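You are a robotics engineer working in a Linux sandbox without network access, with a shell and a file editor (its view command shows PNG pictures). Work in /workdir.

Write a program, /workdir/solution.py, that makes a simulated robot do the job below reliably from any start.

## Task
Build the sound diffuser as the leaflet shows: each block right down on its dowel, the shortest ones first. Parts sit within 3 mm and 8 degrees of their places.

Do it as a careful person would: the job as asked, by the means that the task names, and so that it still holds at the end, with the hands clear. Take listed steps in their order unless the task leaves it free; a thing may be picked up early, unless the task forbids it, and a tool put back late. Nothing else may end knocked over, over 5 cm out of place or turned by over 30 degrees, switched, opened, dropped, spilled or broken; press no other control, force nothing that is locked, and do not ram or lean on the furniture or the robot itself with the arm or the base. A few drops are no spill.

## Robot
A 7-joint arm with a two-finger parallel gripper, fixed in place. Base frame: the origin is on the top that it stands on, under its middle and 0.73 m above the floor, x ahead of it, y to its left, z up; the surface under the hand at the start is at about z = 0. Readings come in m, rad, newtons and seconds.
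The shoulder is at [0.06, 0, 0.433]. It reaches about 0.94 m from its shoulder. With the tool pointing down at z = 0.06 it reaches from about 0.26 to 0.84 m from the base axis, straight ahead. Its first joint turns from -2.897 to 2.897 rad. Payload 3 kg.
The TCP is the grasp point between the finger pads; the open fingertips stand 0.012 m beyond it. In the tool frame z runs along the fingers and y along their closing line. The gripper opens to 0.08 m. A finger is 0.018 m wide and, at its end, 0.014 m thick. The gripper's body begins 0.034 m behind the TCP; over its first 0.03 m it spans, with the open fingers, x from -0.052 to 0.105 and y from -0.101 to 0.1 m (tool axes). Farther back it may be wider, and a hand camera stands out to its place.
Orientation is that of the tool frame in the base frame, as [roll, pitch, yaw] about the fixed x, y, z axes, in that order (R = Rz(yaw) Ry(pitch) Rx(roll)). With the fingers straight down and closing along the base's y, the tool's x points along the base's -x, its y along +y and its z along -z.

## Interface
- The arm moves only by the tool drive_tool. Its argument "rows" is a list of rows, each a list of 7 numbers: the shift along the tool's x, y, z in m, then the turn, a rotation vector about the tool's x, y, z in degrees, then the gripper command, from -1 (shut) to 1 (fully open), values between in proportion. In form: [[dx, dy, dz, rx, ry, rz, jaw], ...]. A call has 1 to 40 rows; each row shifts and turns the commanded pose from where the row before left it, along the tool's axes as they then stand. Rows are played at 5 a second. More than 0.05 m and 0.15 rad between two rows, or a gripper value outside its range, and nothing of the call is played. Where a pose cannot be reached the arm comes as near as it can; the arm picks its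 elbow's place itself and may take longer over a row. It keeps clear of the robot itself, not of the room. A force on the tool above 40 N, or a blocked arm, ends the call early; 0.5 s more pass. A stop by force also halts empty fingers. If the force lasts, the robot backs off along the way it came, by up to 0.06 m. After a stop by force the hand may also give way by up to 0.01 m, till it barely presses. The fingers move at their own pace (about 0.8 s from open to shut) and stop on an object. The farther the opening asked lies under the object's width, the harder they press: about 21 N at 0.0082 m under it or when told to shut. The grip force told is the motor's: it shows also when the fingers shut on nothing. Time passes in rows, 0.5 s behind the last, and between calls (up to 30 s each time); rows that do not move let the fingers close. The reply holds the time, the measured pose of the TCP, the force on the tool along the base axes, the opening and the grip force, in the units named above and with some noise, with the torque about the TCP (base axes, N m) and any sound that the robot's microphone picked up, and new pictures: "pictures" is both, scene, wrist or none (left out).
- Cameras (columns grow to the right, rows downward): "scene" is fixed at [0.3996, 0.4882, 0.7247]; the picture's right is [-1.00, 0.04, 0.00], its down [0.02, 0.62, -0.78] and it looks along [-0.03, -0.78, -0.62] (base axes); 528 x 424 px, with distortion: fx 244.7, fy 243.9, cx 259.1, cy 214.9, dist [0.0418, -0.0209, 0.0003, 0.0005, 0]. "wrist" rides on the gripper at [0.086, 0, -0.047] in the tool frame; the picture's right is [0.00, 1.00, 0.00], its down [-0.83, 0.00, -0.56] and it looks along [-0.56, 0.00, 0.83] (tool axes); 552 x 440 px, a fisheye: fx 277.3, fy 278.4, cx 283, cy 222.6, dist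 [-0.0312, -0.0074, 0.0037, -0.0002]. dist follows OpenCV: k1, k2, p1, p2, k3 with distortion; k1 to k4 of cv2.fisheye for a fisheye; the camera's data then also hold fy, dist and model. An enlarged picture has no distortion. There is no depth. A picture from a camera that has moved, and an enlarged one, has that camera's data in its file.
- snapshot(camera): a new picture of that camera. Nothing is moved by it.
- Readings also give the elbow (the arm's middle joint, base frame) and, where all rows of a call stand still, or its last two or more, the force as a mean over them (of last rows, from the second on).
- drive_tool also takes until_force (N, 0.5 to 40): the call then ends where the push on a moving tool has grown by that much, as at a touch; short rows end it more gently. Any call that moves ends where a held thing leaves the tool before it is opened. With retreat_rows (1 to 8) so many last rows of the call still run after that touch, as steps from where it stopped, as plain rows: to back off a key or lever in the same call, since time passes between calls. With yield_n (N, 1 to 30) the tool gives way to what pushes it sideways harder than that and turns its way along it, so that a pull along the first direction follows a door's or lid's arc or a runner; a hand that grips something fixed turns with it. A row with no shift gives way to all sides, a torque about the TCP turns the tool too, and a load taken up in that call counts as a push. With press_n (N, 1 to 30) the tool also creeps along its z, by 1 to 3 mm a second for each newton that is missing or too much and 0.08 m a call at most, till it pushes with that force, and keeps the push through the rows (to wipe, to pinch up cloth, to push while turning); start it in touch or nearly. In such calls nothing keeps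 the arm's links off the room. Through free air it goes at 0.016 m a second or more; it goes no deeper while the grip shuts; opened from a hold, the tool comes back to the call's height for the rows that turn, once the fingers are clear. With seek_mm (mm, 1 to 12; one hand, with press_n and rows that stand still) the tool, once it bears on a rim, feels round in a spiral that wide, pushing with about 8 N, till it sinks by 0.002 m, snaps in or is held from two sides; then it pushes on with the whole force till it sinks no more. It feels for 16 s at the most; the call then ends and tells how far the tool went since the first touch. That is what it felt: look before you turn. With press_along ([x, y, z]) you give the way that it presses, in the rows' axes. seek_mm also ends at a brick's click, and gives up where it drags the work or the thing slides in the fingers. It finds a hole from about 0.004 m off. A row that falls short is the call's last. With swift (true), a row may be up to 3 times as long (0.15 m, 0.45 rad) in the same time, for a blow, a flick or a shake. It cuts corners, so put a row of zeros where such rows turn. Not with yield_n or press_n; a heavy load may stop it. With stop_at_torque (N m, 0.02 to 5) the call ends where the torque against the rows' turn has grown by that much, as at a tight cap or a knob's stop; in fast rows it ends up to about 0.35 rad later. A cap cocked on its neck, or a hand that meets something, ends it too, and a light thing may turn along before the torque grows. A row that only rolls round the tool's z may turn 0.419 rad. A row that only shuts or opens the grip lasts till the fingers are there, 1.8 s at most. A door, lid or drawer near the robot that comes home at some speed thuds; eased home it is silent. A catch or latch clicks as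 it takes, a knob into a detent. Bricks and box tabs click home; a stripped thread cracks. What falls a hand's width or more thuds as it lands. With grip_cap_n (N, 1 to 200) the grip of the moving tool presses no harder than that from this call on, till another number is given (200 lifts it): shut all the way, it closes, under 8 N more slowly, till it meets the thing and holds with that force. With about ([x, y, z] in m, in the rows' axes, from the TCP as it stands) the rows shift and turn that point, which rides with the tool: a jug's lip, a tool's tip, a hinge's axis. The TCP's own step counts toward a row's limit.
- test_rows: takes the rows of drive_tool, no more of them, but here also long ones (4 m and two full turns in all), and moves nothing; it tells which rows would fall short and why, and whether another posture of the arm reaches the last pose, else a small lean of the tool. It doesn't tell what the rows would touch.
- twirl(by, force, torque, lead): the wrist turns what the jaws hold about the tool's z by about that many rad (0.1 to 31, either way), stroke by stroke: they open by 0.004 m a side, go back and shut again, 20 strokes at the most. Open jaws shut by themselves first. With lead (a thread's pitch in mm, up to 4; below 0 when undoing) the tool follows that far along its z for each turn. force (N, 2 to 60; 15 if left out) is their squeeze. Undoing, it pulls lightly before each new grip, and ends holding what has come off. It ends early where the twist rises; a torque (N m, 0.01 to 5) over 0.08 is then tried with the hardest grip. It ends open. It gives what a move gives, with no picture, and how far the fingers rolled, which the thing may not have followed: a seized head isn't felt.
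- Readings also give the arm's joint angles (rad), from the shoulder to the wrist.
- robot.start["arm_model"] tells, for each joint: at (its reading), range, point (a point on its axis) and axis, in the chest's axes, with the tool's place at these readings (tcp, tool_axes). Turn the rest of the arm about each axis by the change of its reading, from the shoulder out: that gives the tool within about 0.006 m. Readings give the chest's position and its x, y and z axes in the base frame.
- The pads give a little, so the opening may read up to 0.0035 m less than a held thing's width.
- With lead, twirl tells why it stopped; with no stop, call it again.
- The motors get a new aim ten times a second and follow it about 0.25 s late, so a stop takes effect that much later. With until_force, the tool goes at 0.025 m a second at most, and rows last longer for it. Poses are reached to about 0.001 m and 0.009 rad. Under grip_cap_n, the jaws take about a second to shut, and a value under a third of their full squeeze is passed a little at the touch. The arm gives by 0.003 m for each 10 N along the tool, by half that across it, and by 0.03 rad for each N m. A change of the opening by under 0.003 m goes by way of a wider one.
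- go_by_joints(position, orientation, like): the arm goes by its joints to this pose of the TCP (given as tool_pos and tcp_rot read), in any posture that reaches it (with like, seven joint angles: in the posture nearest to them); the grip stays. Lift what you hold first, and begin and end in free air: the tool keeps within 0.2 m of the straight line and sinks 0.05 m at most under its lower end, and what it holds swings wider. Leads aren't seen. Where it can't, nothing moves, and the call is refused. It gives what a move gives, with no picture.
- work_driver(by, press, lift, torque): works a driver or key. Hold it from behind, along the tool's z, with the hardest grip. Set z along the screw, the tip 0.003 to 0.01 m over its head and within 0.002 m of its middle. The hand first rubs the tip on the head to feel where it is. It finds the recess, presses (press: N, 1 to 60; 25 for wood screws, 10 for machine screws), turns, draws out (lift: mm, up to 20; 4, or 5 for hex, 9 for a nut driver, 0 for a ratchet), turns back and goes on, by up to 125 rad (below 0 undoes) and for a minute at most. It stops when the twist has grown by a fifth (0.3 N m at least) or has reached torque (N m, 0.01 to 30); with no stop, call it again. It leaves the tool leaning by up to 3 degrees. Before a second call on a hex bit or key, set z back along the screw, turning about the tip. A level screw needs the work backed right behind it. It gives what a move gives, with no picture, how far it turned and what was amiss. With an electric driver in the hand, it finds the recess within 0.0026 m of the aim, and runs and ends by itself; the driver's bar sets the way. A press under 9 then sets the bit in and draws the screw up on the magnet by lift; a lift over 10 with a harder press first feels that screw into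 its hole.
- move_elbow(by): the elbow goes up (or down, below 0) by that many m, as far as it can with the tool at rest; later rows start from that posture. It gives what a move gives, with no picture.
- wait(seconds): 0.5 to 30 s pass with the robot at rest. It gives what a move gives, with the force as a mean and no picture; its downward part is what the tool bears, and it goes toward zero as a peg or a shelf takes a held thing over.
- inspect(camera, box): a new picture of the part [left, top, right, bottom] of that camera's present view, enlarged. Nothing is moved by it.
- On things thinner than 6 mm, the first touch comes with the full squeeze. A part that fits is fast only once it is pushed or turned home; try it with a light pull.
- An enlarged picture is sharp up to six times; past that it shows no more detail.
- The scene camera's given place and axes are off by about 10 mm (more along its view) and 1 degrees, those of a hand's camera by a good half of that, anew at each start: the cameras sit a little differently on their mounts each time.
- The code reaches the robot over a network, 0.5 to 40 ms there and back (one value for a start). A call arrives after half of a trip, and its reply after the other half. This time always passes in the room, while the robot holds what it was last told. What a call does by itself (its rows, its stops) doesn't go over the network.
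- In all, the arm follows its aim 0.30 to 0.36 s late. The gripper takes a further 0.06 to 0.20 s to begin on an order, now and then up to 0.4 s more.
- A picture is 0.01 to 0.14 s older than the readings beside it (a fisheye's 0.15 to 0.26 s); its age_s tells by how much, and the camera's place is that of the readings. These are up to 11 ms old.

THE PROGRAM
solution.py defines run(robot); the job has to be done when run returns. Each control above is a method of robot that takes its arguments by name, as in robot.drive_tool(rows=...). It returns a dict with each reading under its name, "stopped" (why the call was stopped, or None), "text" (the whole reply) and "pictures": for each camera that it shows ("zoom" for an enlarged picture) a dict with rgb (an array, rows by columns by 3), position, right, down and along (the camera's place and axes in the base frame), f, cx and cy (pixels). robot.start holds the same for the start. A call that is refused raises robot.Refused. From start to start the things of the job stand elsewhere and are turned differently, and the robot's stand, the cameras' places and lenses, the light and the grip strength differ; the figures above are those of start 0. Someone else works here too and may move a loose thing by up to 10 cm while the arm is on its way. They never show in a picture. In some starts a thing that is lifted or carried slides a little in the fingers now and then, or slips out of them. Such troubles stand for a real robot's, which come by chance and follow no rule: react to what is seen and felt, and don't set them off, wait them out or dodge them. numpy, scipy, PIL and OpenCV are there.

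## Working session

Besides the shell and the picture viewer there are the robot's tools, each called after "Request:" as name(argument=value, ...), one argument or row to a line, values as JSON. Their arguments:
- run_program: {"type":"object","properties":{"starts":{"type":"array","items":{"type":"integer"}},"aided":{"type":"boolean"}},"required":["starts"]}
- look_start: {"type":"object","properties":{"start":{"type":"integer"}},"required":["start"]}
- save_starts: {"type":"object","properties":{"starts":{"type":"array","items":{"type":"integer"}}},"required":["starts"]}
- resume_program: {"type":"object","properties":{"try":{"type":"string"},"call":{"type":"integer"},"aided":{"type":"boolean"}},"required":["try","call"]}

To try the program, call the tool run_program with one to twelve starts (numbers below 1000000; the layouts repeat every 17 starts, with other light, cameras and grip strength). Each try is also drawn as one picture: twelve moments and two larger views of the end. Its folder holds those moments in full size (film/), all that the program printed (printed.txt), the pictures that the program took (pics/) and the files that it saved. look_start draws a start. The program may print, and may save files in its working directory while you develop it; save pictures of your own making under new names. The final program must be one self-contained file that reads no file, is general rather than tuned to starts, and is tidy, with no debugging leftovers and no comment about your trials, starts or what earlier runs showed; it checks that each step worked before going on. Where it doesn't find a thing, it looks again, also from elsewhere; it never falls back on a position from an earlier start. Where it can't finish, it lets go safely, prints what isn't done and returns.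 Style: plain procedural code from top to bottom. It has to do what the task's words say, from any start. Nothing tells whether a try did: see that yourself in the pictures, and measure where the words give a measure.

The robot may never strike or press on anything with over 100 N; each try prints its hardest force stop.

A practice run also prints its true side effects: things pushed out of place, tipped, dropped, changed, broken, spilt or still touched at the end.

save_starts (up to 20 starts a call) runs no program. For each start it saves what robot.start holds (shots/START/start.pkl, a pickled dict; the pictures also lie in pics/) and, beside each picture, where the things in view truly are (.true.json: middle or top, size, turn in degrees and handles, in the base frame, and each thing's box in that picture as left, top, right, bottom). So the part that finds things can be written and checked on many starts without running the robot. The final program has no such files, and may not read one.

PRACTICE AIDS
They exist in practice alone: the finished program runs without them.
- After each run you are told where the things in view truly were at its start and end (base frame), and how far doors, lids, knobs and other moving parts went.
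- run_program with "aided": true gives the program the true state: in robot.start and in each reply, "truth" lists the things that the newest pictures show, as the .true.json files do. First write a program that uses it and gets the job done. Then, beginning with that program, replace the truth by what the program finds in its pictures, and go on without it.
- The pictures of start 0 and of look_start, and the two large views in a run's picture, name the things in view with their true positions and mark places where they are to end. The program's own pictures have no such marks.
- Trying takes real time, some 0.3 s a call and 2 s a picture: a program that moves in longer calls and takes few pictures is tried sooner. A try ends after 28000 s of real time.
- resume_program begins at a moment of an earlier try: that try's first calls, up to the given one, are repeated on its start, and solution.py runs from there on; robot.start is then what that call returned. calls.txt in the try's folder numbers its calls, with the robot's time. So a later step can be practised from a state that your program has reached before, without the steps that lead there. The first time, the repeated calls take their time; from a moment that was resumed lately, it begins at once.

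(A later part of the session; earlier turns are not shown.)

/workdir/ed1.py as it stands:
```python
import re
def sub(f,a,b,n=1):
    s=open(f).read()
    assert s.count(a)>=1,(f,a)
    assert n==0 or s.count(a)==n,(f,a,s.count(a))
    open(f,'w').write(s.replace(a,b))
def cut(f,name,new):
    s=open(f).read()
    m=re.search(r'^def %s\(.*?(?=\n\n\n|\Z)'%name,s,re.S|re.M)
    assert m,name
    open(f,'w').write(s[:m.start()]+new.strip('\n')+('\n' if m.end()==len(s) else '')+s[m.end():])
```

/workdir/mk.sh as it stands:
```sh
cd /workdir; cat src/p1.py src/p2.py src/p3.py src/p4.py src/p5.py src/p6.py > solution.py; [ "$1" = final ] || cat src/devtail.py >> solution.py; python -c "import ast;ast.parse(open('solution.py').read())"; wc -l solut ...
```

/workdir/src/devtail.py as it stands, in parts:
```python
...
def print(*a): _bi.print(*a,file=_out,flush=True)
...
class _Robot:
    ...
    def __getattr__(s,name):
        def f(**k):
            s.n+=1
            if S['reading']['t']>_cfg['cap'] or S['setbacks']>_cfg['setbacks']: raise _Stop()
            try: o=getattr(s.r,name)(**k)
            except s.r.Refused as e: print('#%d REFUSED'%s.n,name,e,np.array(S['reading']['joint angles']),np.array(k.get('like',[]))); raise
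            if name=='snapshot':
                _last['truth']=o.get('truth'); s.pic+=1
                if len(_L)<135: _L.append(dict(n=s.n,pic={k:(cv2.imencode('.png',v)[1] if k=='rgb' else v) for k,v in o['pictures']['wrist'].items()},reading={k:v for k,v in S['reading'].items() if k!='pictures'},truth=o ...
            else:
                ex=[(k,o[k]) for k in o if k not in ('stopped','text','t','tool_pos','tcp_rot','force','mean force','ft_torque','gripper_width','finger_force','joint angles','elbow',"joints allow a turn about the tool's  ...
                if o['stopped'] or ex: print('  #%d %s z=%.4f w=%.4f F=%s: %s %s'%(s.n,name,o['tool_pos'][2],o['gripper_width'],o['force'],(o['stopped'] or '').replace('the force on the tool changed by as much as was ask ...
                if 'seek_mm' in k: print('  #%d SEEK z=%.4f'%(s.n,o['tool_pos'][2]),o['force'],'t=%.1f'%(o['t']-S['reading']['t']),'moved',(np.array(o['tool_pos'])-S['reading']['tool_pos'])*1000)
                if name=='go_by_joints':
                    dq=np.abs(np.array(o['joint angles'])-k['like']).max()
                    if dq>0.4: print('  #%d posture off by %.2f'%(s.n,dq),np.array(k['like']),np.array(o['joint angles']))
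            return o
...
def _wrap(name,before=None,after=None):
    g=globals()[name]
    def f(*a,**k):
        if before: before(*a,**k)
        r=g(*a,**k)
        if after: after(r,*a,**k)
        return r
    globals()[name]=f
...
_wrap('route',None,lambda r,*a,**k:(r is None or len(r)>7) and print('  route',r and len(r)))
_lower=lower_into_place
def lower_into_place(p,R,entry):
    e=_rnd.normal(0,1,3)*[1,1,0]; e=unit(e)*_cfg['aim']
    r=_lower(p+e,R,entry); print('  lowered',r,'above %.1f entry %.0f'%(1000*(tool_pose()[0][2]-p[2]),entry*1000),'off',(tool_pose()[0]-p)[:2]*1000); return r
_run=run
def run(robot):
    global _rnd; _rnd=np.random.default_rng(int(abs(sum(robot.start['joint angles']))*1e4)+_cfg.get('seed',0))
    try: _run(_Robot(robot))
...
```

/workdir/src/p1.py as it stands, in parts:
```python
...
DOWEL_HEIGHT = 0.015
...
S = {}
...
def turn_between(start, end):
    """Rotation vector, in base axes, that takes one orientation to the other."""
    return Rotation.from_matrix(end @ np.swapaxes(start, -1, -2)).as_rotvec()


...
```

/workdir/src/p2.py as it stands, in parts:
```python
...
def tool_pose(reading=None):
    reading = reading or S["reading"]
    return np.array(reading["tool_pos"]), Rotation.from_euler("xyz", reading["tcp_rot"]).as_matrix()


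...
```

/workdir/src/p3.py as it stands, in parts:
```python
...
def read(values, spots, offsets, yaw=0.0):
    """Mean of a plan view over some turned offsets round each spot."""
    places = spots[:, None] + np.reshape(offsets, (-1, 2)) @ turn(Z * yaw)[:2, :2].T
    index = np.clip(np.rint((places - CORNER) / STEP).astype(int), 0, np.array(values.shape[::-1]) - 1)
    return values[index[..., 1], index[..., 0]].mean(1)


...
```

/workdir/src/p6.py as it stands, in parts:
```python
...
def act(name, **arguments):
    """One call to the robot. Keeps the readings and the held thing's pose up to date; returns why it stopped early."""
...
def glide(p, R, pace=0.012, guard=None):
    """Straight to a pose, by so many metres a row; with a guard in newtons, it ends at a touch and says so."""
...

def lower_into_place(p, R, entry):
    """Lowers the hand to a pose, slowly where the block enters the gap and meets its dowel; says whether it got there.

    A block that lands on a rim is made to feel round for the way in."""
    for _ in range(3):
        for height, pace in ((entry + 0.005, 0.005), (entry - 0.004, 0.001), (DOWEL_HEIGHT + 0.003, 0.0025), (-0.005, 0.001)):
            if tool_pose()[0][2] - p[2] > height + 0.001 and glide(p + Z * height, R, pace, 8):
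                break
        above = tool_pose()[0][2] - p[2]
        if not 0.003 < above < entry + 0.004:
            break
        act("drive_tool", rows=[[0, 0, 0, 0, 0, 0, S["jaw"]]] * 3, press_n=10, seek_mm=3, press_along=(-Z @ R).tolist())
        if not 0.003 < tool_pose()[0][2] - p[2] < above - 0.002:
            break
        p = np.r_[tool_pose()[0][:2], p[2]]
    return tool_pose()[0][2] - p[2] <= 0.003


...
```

```bash
cd /workdir; cat > e.py <<'E'
exec(open('ed1.py').read())
cut('src/p6.py','lower_into_place','''
def lower_into_place(p, R, entry):
    """Lowers the hand to a pose in short moves, each correcting the last; says whether it got there.

    A block that lands on the end of its dowel is pressed lightly, and then made to feel round for the hole."""
    stages = np.linspace(entry, DOWEL_HEIGHT, 1 + int(np.ceil((entry - DOWEL_HEIGHT) / 0.013))) + 0.002
    for height, pace in [(entry + 0.007, 0.005), *((stage, 0.002) for stage in stages), (-0.005, 0.001)]:
        if glide(p + Z * height, R, pace, 8):
            break
    for search in ({}, {"seek_mm": 3}):
        if not 0.003 < tool_pose()[0][2] - p[2] < DOWEL_HEIGHT + 0.003:
            break
        act("drive_tool", rows=[[0, 0, 0, 0, 0, 0, S["jaw"]]] * 8, press_n=10, press_along=(-Z @ R).tolist(), **search)
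        if tool_pose()[0][2] - p[2] > 0.003:
            glide(np.r_[tool_pose()[0][:2], p[2] - 0.005], R, 0.001, 6)
    return tool_pose()[0][2] - p[2] <= 0.003
''')
sub('src/devtail.py',"""    r=_lower(p+e,R,entry); print('  lowered',r,""","""    _last['aim']=(p+e,R); _last['offs']=[]
    try: r=_lower(p+e,R,entry)
    finally: _last['aim']=None
    print('  offs',' '.join(_last['offs']))
    print('  lowered',r,""")
sub('src/devtail.py',"_lower=lower_into_place\n","""_lower=lower_into_place
def _off(r,*a,**k):
    if _last.get('aim'):
        p,R=tool_pose(); d=(p-_last['aim'][0])*1000
        _last['offs'].append('%.0f:%.1f/%.1f'%(d[2],np.linalg.norm(d[:2]),np.degrees(np.linalg.norm(turn_between(R,_last['aim'][1])))))
_wrap('glide',None,_off)
""")
sub('src/devtail.py',"if 'seek_mm' in k: print('  #%d SEEK z=%.4f'%(s.n,o['tool_pos'][2])","if 'press_n' in k: print('  #%d %s z=%.4f'%(s.n,'SEEK' if 'seek_mm' in k else 'PRESS',o['tool_pos'][2])")
sub('src/devtail.py',"if dq>0.4: print(","if dq>0.4 and abs(k['like'][1])>0.1: print(")
E
python e.py; sh mk.sh; cat src/p3.py
```

```text
2024 solution.py


# ---------------------------------------------------------------- finding things

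# Colours as warmth, tint and brightness against the grey of the robot's stand: mean and spread, lit and shaded.
COLOUR_AXES = np.array([[0.45, 0.44, -0.89], [0.89, -1.34, 0.45], [0.33, 0.33, 0.33]], np.float32)
COLOURS = {
    "cream": [(0.18, -0.026, 1.12, 0.045, 0.010, 0.17), (0.33, -0.013, 0.24, 0.055, 0.011, 0.26),
              (0.46, -0.036, -0.35, 0.084, 0.033, 0.21)],
    "teal": [(-0.18, -0.499, 0.11, 0.097, 0.095, 0.54), (0.04, -0.425, -0.77, 0.187, 0.078, 0.33)],
    "orange": [(0.99, 0.101, 0.41, 0.098, 0.068, 0.36), (1.27, 0.134, -0.50, 0.127, 0.067, 0.41),
               (0.61, 0.165, 0.79, 0.132, 0.031, 0.20), (0.89, 0.217, -0.42, 0.126, 0.043, 0.27)],
    "brown": [(0.33, 0.160, -0.25, 0.077, 0.024, 0.28), (0.52, 0.164, -1.01, 0.136, 0.049, 0.24),
              (0.11, 0.103, 0.31, 0.050, 0.020, 0.25)],
    "dark": [(0.09, 0.028, -0.65, 0.074, 0.020, 0.22), (0.26, 0.035, -1.31, 0.111, 0.037, 0.24),
             (0.04, 0.007, -0.32, 0.032, 0.018, 0.21)],
    "pale": [(0.05, -0.042, 0.80, 0.028, 0.024, 0.21), (0.16, -0.003, -0.03, 0.035, 0.014, 0.23),
             (0.29, -0.006, -0.59, 0.058, 0.020, 0.21)],
    "wood": [(0.50, 0.063, 0.34, 0.075, 0.023, 0.40), (0.76, 0.060, -0.52, 0.084, 0.029, 0.29)]}
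STEP = 0.002
CORNER = np.array([-0.45, -0.75])
GRID = CORNER + STEP * np.dstack(np.meshgrid(np.arange(650), np.arange(750)))


def tones(rgb):
    return np.log(rgb + 6) @ COLOUR_AXES.T


def measure_grey(views):
    """Takes the colour of the robot's own stand as the reference for the light and the camera."""
    x, y = np.meshgrid(np.linspace(-0.03, 0.13, 12), [-0.12, -0.11, 0.11, 0.12])
    points = np.stack([x, y, np.full_like(x, 0.1)], -1)
    found = []
    for view in views:
        pixels = project(view, points)
        keep = in_picture(view, pixels) & ~crosses(camera_pose(view)[0], points, STAND[1:])
        found.append(tones(sample(view["rgb"], pixels))[keep])
    S["grey"] = np.median(np.concatenate(found), 0)


def colour_shares(view):
    """For each colour, a picture of how likely each pixel shows it."""
    if "shares" not in view:
        tone = cv2.split(tones(view["smooth"]) - S["grey"])
        shares = {name: 0 for name in COLOURS}
        for name, rows in COLOURS.items():
            for row in rows:
                distance = sum(cv2.pow((tone[i] - row[i]) / row[3 + i], 2) for i in range(3))
                shares[name] += cv2.pow(6 / (6 + distance), 5)
        total = sum(shares.values()) + 0.002
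        view["shares"] = {name: share / total for name, share in shares.items()}
    return view["shares"]


def hidden_pixels(view, boxes, above):
    """The pixels that are covered by what those boxes have above a given height."""
    mask = np.zeros(view["rgb"].shape[:2], np.float32)
    eye, axes = camera_pose(view)
    lattice = np.stack(np.meshgrid(*[np.linspace(-1, 1, 5)] * 3), -1).reshape(-1, 3)
    for part in boxes:
        points = part[0] + (lattice * part[4]) @ part[1:4]
        if points[:, 2].max() > above + 0.006:
            points[:, 2] = np.maximum(points[:, 2], above)
            points = points[unit(points - eye) @ axes[2] > 0.1]
            if len(points):
                cv2.fillConvexPoly(mask, cv2.convexHull(np.int32(np.round(project(view, points)))), 1)
    return mask


def plan_view(views, z, names, things=()):
    """The level plane at height z, seen from above: colour shares, and edges as strength and doubled angle."""
    total = np.full(GRID.shape[:2], 0.15, np.float32)
    maps = {name: np.zeros(total.shape, np.complex64 if name == "edge" else np.float32) for name in names}
    points = np.insert(GRID[2::5, 2::5], 2, z, -1)
    for view in views:
        pixels = project(view, points)
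        weight = in_picture(view, pixels) * np.clip(unit(camera_pose(view)[0] - points)[..., 2] * 2.5 - 1.1, 0, 1)
        if not weight.any():
            continue
        left, top, wide, high = cv2.boundingRect(np.uint8(weight > 0))
        pixels, weight = (cv2.resize(np.float32(part[top:top + high, left:left + wide]), None, fx=5, fy=5)
                          for part in (pixels, weight))
        window = np.s_[5 * top:5 * (top + high), 5 * left:5 * (left + wide)]
        weight *= 1 - sample(hidden_pixels(view, shades(view, things), z), pixels)
        total[window] += weight
        for name in names:
            if name == "edge":
                level = cv2.log(sample(view["smooth"], pixels) + 12)
                slope = cv2.Sobel(level, cv2.CV_32F, 1, 0) + 1j * cv2.Sobel(level, cv2.CV_32F, 0, 1)
                edge = sum(slope[..., channel] ** 2 for channel in range(3))
                maps[name][window] += weight * edge / (np.abs(edge) + 0.25)
            else:
                maps[name][window] += weight * sample(colour_shares(view)[name], pixels)
    return {name: values / total for name, values in maps.items()}


def read(values, spots, offsets, yaw=0.0):
    """Mean of a plan view over some turned offsets round each spot."""
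    places = spots[:, None] + np.reshape(offsets, (-1, 2)) @ turn(Z * yaw)[:2, :2].T
    index = np.clip(np.rint((places - CORNER) / STEP).astype(int), 0, np.array(values.shape[::-1]) - 1)
    return values[index[..., 1], index[..., 0]].mean(1)


def lattice(xs, ys):
    return np.dstack(np.meshgrid(xs, ys)).reshape(-1, 2)


def rim_strength(edges, spots, half, yaw):
    """How well the four sides of a rectangle round each spot lie on edges."""
    along = np.linspace(-0.8, 0.8, 7)
    sides = [sign * (read(edges, spots, lattice(*line) * half, yaw) * np.exp(-2j * yaw)).real
             for end in (-1, 1) for sign, line in ((1, ([end], along)), (-1, (along, [end])))]
    return np.sqrt(np.clip(sides, 0, 1) + 0.02).mean(0) ** 2


def peaks(spots, yaws, scores, count, apart):
    """The best spots that lie well apart, each with its best turn and its score."""
    best = scores.max(0, initial=0)
    found = []
    while len(found) < count and best.max(initial=0) > 0:
        index = best.argmax()
        found.append((spots[index], yaws[scores[:, index].argmax()], best[index]))
        best[np.linalg.norm(spots - spots[index], axis=1) < apart] = 0
    return found


def colour_match(views, thing, things):
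    """Share of a block's visible surface that has its colour, and how many points of it were in sight."""
    half = body_boxes(thing["kind"])[0, 4]
    face = lattice([-0.7, 0, 0.7], [-0.7, 0, 0.7])
    local = np.concatenate([np.insert(face, axis, end, 1) for axis in range(3) for end in (-1, 1)])
    points = thing["p"] + (local * half) @ thing["R"].T
    normals = np.trunc(local) @ thing["R"].T
    found = [np.zeros(0)]
    for view in views:
        eye, _ = camera_pose(view)
        pixels = project(view, points)
        keep = in_picture(view, pixels) & ((unit(eye - points) * normals).sum(1) > 0.3)
        keep &= ~crosses(eye, points, shades(view, things, thing))
        found.append(sample(colour_shares(view)[thing["kind"]], pixels[None])[0, keep])
    found = np.concatenate(found)
    return found.sum() / max(len(found), 1), len(found)


def read_map(views, leaflet):
    """The colour that the leaflet's map gives each cell, and the cell with the white dot."""
    patch = np.insert(lattice([-0.003, 0, 0.003], [-0.003, 0, 0.003]), 2, 0, 1)
    pattern, warmth = {}, {}
    for cell in np.ndindex(4, 4):
        points = leaflet["p"] + (cell_place(cell) * MAP_SIDE / 4.1 / PITCH + patch) @ leaflet["R"].T
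        votes, warm = dict.fromkeys([*HEIGHT, "pale"], 0.0), []
        for view in views:
            eye, pixels = camera_pose(view)[0], project(view, points)
            clear = in_picture(view, pixels).all() and not crosses(eye, points, shades(view, [])).any()
            if clear and unit(eye - points[0]) @ leaflet["R"][:, 2] > 0.4:
                warm.append(tones(sample(view["rgb"], pixels[None]))[..., 0].mean())
                for name in votes:
                    votes[name] += sample(colour_shares(view)[name], pixels[None]).mean()
        votes["cream"] += votes.pop("pale")
        pattern[cell] = max(votes, key=votes.get)
        if votes[pattern[cell]] <= 0.25 * len(warm):
            return None, None
        if pattern[cell] == "cream":
            warmth[cell] = np.median(warm)
    dot = min(warmth, key=warmth.get, default=None)
    return {cell: kind for cell, kind in pattern.items() if cell != dot}, dot


def find_leaflet(views):
    """The leaflet, by its square map of coloured cells on white paper."""
    lean = turn(X * (np.pi / 2 - LEAFLET_LEAN))
    steps = np.array([-1.5, -0.5, 0.5, 1.5]) * MAP_SIDE / 4
    maps = [plan_view(views, MAP_HEIGHT + step * lean[2, 1], ["teal", "orange", "brown", "pale"]) for step in steps]
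    vivid = [plan["teal"] + plan["orange"] + plan["brown"] for plan in maps]
    spots = GRID[::2, ::2][cv2.blur(vivid[1], (25, 25))[::2, ::2] > 0.15]
    yaws = np.radians(np.arange(0, 360, 5))
    scores = np.zeros((len(yaws), len(spots)))
    for index, yaw in enumerate(yaws):
        for back, plan, colour in zip(steps * lean[1, 1], maps, vivid):
            paper = np.minimum(*(read(plan["pale"], spots, [side, back], yaw) for side in (-0.066, 0.066)))
            scores[index] += read(colour, spots, lattice(steps, [back]), yaw) * (0.1 + paper)
    found = [{"kind": "leaflet", "p": np.r_[spot, MAP_HEIGHT], "R": turn(Z * yaw) @ lean}
             for spot, yaw, _ in peaks(spots, yaws, scores, 5, 0.015)]
    for leaflet in found:
        fit(views, [leaflet], [], (6, 5, 4, 3))
        pattern, dot = read_map(views, leaflet)
        if dot and set(pattern.values()) == set(HEIGHT):
            return leaflet, pattern, dot
    raise Trouble("the leaflet's map was not found")


def find_plate(views, level, built):
    """The plate at a given level: a dark square with dowels, a white dot and the blocks built on it so far.

    Returns it with the cell that holds the dot."""
    top = level + PLATE_THICK
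    plan = plan_view(views, top, ["pale", "dark"])
    tips = plan_view(views, top + DOWEL_HEIGHT * 0.7, ["wood"])["wood"] + plan["pale"]
    tips -= cv2.blur(tips, (20, 20))
    tops = {kind: plan_view(views, top + HEIGHT[kind], [kind])[kind] for kind in set(built.values())}
    corners = lattice([-0.014, 0.014], [-0.014, 0.014])
    around = lattice(*[np.linspace(-1, 1, 7)] * 2)
    around = around[np.abs(around).max(1) == 1] * (PLATE_SIDE / 2 + 0.007)
    spots = GRID[::2, ::2][cv2.blur(plan["dark"], (80, 80))[::2, ::2] > (0.05 if built else 0.35)]
    yaws = np.radians(np.arange(0, 360 if built else 90, 3))
    scores = np.zeros((len(yaws), len(spots)))
    for index, yaw in enumerate(yaws):
        scores[index] = -6 * read(plan["dark"], spots, around, yaw)
        for cell in np.ndindex(4, 4):
            place = cell_place(cell)[:2]
            if cell in built:
                scores[index] += 2 * read(tops[built[cell]], spots, place + corners, yaw)
            else:
                scores[index] += read(plan["dark"], spots, place + corners, yaw) + read(tips, spots, place, yaw)
    for spot, yaw, _ in peaks(spots, yaws, scores, 1, 0.1):
        disc = lattice([-0.006, 0.006], [-0.006, 0.006])
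        white = {cell: read(plan["pale"], spot[None], cell_place(cell)[:2] + disc, yaw)[0] for cell in np.ndindex(4, 4)}
        return {"kind": "plate", "p": np.r_[spot, top], "R": turn(Z * yaw)}, max(white, key=white.get)
    raise Trouble("the plate was not found")


def align_plate(plate, dot):
    """Turns the plate's frame by right angles till the dot, seen in the given cell, is in the leaflet's."""
    for quarter in range(4):
        spin = turn(Z * quarter * np.pi / 2)
        if np.allclose(spin @ cell_place(S["dot"]), cell_place(dot)):
            plate["R"] = plate["R"] @ spin
            return
    raise Trouble("the plate's dot is not where the leaflet has it")


def heading(R):
    return np.arctan2(R[1, 0], R[0, 0])


def find_jig(views, plate):
    """The board under the plate, which runs along one of the plate's sides: x along it, y away from the robot."""
    wood = plan_view(views, BOARD[2], ["wood"])["wood"]
    ends = lattice([-0.14, -0.12, 0.12, 0.14], [-0.06, 0, 0.06])
    yaw = max(heading(plate["R"]) + np.array([0, np.pi / 2]), key=lambda yaw: read(wood, plate["p"][None, :2], ends, yaw)[0])
    return np.r_[plate["p"][:2], 0], turn(Z * (yaw + np.pi * (turn(Z * yaw)[:, 1] @ plate["p"] < 0)))


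def off_board(spots):
    """How far each spot is outside the board; below zero on it."""
    p, R = S["jig"]
    return (np.abs((spots[..., :2] - p[:2]) @ R[:2, :2]) - BOARD[:2] / 2).max(-1)


def find_desk(views):
    """The desk's near and far corner in the jig's frame, from the first long edges round the board."""
    p, R = S["jig"]
    edges = cv2.blur((plan_view(views, 0, ["edge"], S["things"])["edge"] * np.exp(-2j * heading(R))).real, (3, 3))
    corners = np.zeros((2, 2))
    for end, axis in np.ndindex(2, 2):
        steps = (2 * end - 1) * (BOARD[axis] / 2 + np.arange(0.03, 0.4, STEP))
        line = np.insert(np.linspace(*[(-0.3, 0.1), (-0.55, 0.55)][axis], 60)[:, None], axis, 0, 1)
        strength = read((edges * (1 - 2 * axis)).clip(0), p[:2] + np.outer(steps, R[:2, axis]), line, heading(R))
        if strength.max() < 0.1:
            raise Trouble("the desk's edges were not found")
        corners[end, axis] = steps[np.argmax(strength > 0.6 * strength.max())]
    return corners


def block_guesses(views, kind, things):
    """Likely poses of standing blocks of one colour, from their top faces."""
    half, high, yaws = SIDE / 2, HEIGHT[kind], np.radians(np.arange(0, 90, 6))
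    guesses = []
    for level in (BOARD[2], 0):
        plan = plan_view(views, level + high, [kind, "edge"], things)
        spots = GRID[cv2.blur(plan[kind], (13, 13)) > 0.45]
        spots = spots[off_board(spots) < 0.005 if level else off_board(spots) > -0.005]
        inside = lattice([-0.7, 0, 0.7], [-0.7, 0, 0.7]) * half
        edges = cv2.blur(plan["edge"].real, (2, 2)) + 1j * cv2.blur(plan["edge"].imag, (2, 2))
        scores = np.array([read(plan[kind], spots, inside, yaw) * rim_strength(edges, spots, half, yaw) for yaw in yaws])
        for spot, yaw, score in peaks(spots, yaws, scores, 8, 0.012):
            guesses.append({"kind": kind, "p": np.r_[spot, level + high / 2], "R": turn(Z * yaw), "score": score})
    return sorted(guesses, key=lambda guess: -guess["score"])


def least_gap(block, things):
    """A block's gap to the nearest thing, or to the desk, the jig or the robot's stand."""
    pose = body_boxes(block["kind"]), block["p"][None], block["R"][None]
    solids = np.concatenate([STAND, *(solid(thing) for thing in things if thing is not block)])
    return min(clearance(*pose, solids)[0], max(clearance(*pose, room())[0], 0 if from_desk_edge(block["p"]) > 0 else 1))


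def is_block(views, guess, things, enough):
    """Whether a guess agrees with the edges and colours seen, rests on something and is in no other thing's place."""
    share, points = colour_match(views, guess, things)
    return guess["agrees"] > enough and share > 0.6 and points >= 12 and -0.003 < least_gap(guess, things) < 0.004


def missing(kind):
    return list(S["pattern"].values()).count(kind) - sum(thing["kind"] == kind for thing in S["things"])


def find_standing(views, kind, enough):
    """Adds the standing blocks of one colour to the things."""
    things = S["things"]
    for guess in block_guesses(views, kind, things)[:12]:
        if missing(kind) and guess["score"] > 0.12 and least_gap(guess, things) > -0.003:
            fit(views, [guess], things, (4, 3, 2))
            if is_block(views, guess, things, enough):
                things.append(guess)


def suitable_pixels(view, kind, things):
    """How well each pixel suits a block of one colour that is not among the things; middling where they may hide it."""
    alike = np.concatenate([grown(solid(thing), 0.002) for thing in things if thing["kind"] in (kind, "leaflet")])
    share = np.minimum(colour_shares(view)[kind], 1 - 0.5 * hidden_pixels(view, alike, -1))
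    standing = [thing for thing in things if thing["kind"] != "plate"]
    return np.maximum(share, 0.4 * hidden_pixels(view, shades(view, standing), -1))


def suitability(views, images, points):
    """For rows of points, how well they suit in all views together."""
    total = 0
    for view, image in zip(views, images):
        pixels = project(view, points)
        total = total + np.where(in_picture(view, pixels), sample(image, pixels), 0.4)
    return (total / len(views) * (points[..., 2] > 0)).mean(-1)


def fit_silhouettes(views, images, kind, start):
    """The pose near a point in which a block keeps best within its colour in all views, by random search."""
    random = S["random"]
    rim = np.array([point for point in np.ndindex(3, 3, 3) if point.count(1) < 2]) - 1
    rim = rim * body_boxes(kind)[0, 4] * 0.93
    p, R = start + random.normal(0, 0.014, (4000, 3)), Rotation.from_quat(random.normal(0, 1, (4000, 4))).as_matrix()
    for scale in np.geomspace(1, 0.08, 12):
        best = np.argsort(-suitability(views, images, p[:, None] + rim @ R.swapaxes(1, 2)))[:60]
        found, best = (p[best[0]], R[best[0]]), np.repeat(best, 12)
        p = p[best] + random.normal(0, 0.008 * scale, (len(best), 3))
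        R = turn(random.normal(0, 0.25 * scale, (len(best), 3))) @ R[best]
    return found


def levelled(thing, levels):
    """The thing laid exactly flat on one of some levels, if it nearly lies so."""
    half, rising = body_boxes(thing["kind"])[0, [0, 4]], np.abs(thing["R"][2]).argmax()
    up = thing["R"][:, rising] * np.sign(thing["R"][2, rising])
    for level in levels:
        z = level + half[1, rising] - half[0, rising]
        if up[2] > np.cos(0.06) and abs(thing["p"][2] - z) < 0.003:
            return dict(thing, p=np.r_[thing["p"][:2], z], R=turn(np.cross(up, Z)) @ thing["R"])
    return None


def find_fallen(views, kind, enough):
    """Adds blocks of one colour to the things, however they lie."""
    things = S["things"]
    images = [suitable_pixels(view, kind, things) for view in views]
    points = np.concatenate([np.insert(GRID[::6, ::6].reshape(-1, 2), 2, z, 1)[None] for z in np.arange(0.02, 0.2, 0.015)])
    soft = [cv2.blur(image, (15, 15)) for image in images]
    scores = np.concatenate([suitability(views, soft, level[:, None]) for level in points])
    for start, _, _ in peaks(points.reshape(-1, 3), [0], np.where(scores > 0.55, scores, 0)[None], 5, 0.04):
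        if missing(kind) and point_gaps(start, np.concatenate([solid(thing) for thing in things])).min() > 0:
            p, R = fit_silhouettes(views, images, kind, start)
            guesses = [{"kind": kind, "p": p, "R": np.roll(R, shift, 1), "hole unseen": True} for shift in range(3)]
            for guess in guesses:
                fit(views, [guess], things, (10, 8, 5, 3, 2, 2), FREE)
            guess = max(guesses, key=lambda guess: guess["agrees"])
            guess = levelled(guess, (0, BOARD[2], S["plate"]["p"][2])) or guess
            fit(views, [guess], things, (3, 2))
            if is_block(views, guess, things, enough):
                things.append(guess)


def find_hole(views, block):
    """Turns a block's frame so that its hole is towards -z, if either of its ends is in sight."""
    ring = np.array([turn(Z * angle)[:, 0] for angle in np.arange(12) * np.pi / 6])
    local = np.array([ring * 0.0022, ring * 0.009])
    shade = {}
    for end in (-1, 1):
        points = block["p"] + (local + Z * end * HEIGHT[block["kind"]] / 2) @ block["R"].T
        for view in views:
            eye, pixels = camera_pose(view)[0], project(view, points)
            facing = end * block["R"][:, 2] @ unit(eye - points[0, 0])
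            clear = in_picture(view, pixels).all() and not crosses(eye, points, shades(view, S["things"], block)).any()
            if clear and facing > 0.45:
                middle, face = np.percentile(sample(view["smooth"], pixels).mean(-1), 35, 1)
                shade.setdefault(end, []).append(middle / face)
    if shade:
        end = min(shade, key=lambda end: np.median(shade[end]))
        if np.median(shade[end]) > 0.82:
            end = -max(shade, key=lambda end: np.median(shade[end]))
        block["R"] = block["R"] @ turn(X * np.pi * (end > 0))
        block.pop("hole unseen", None)
    return shade
```

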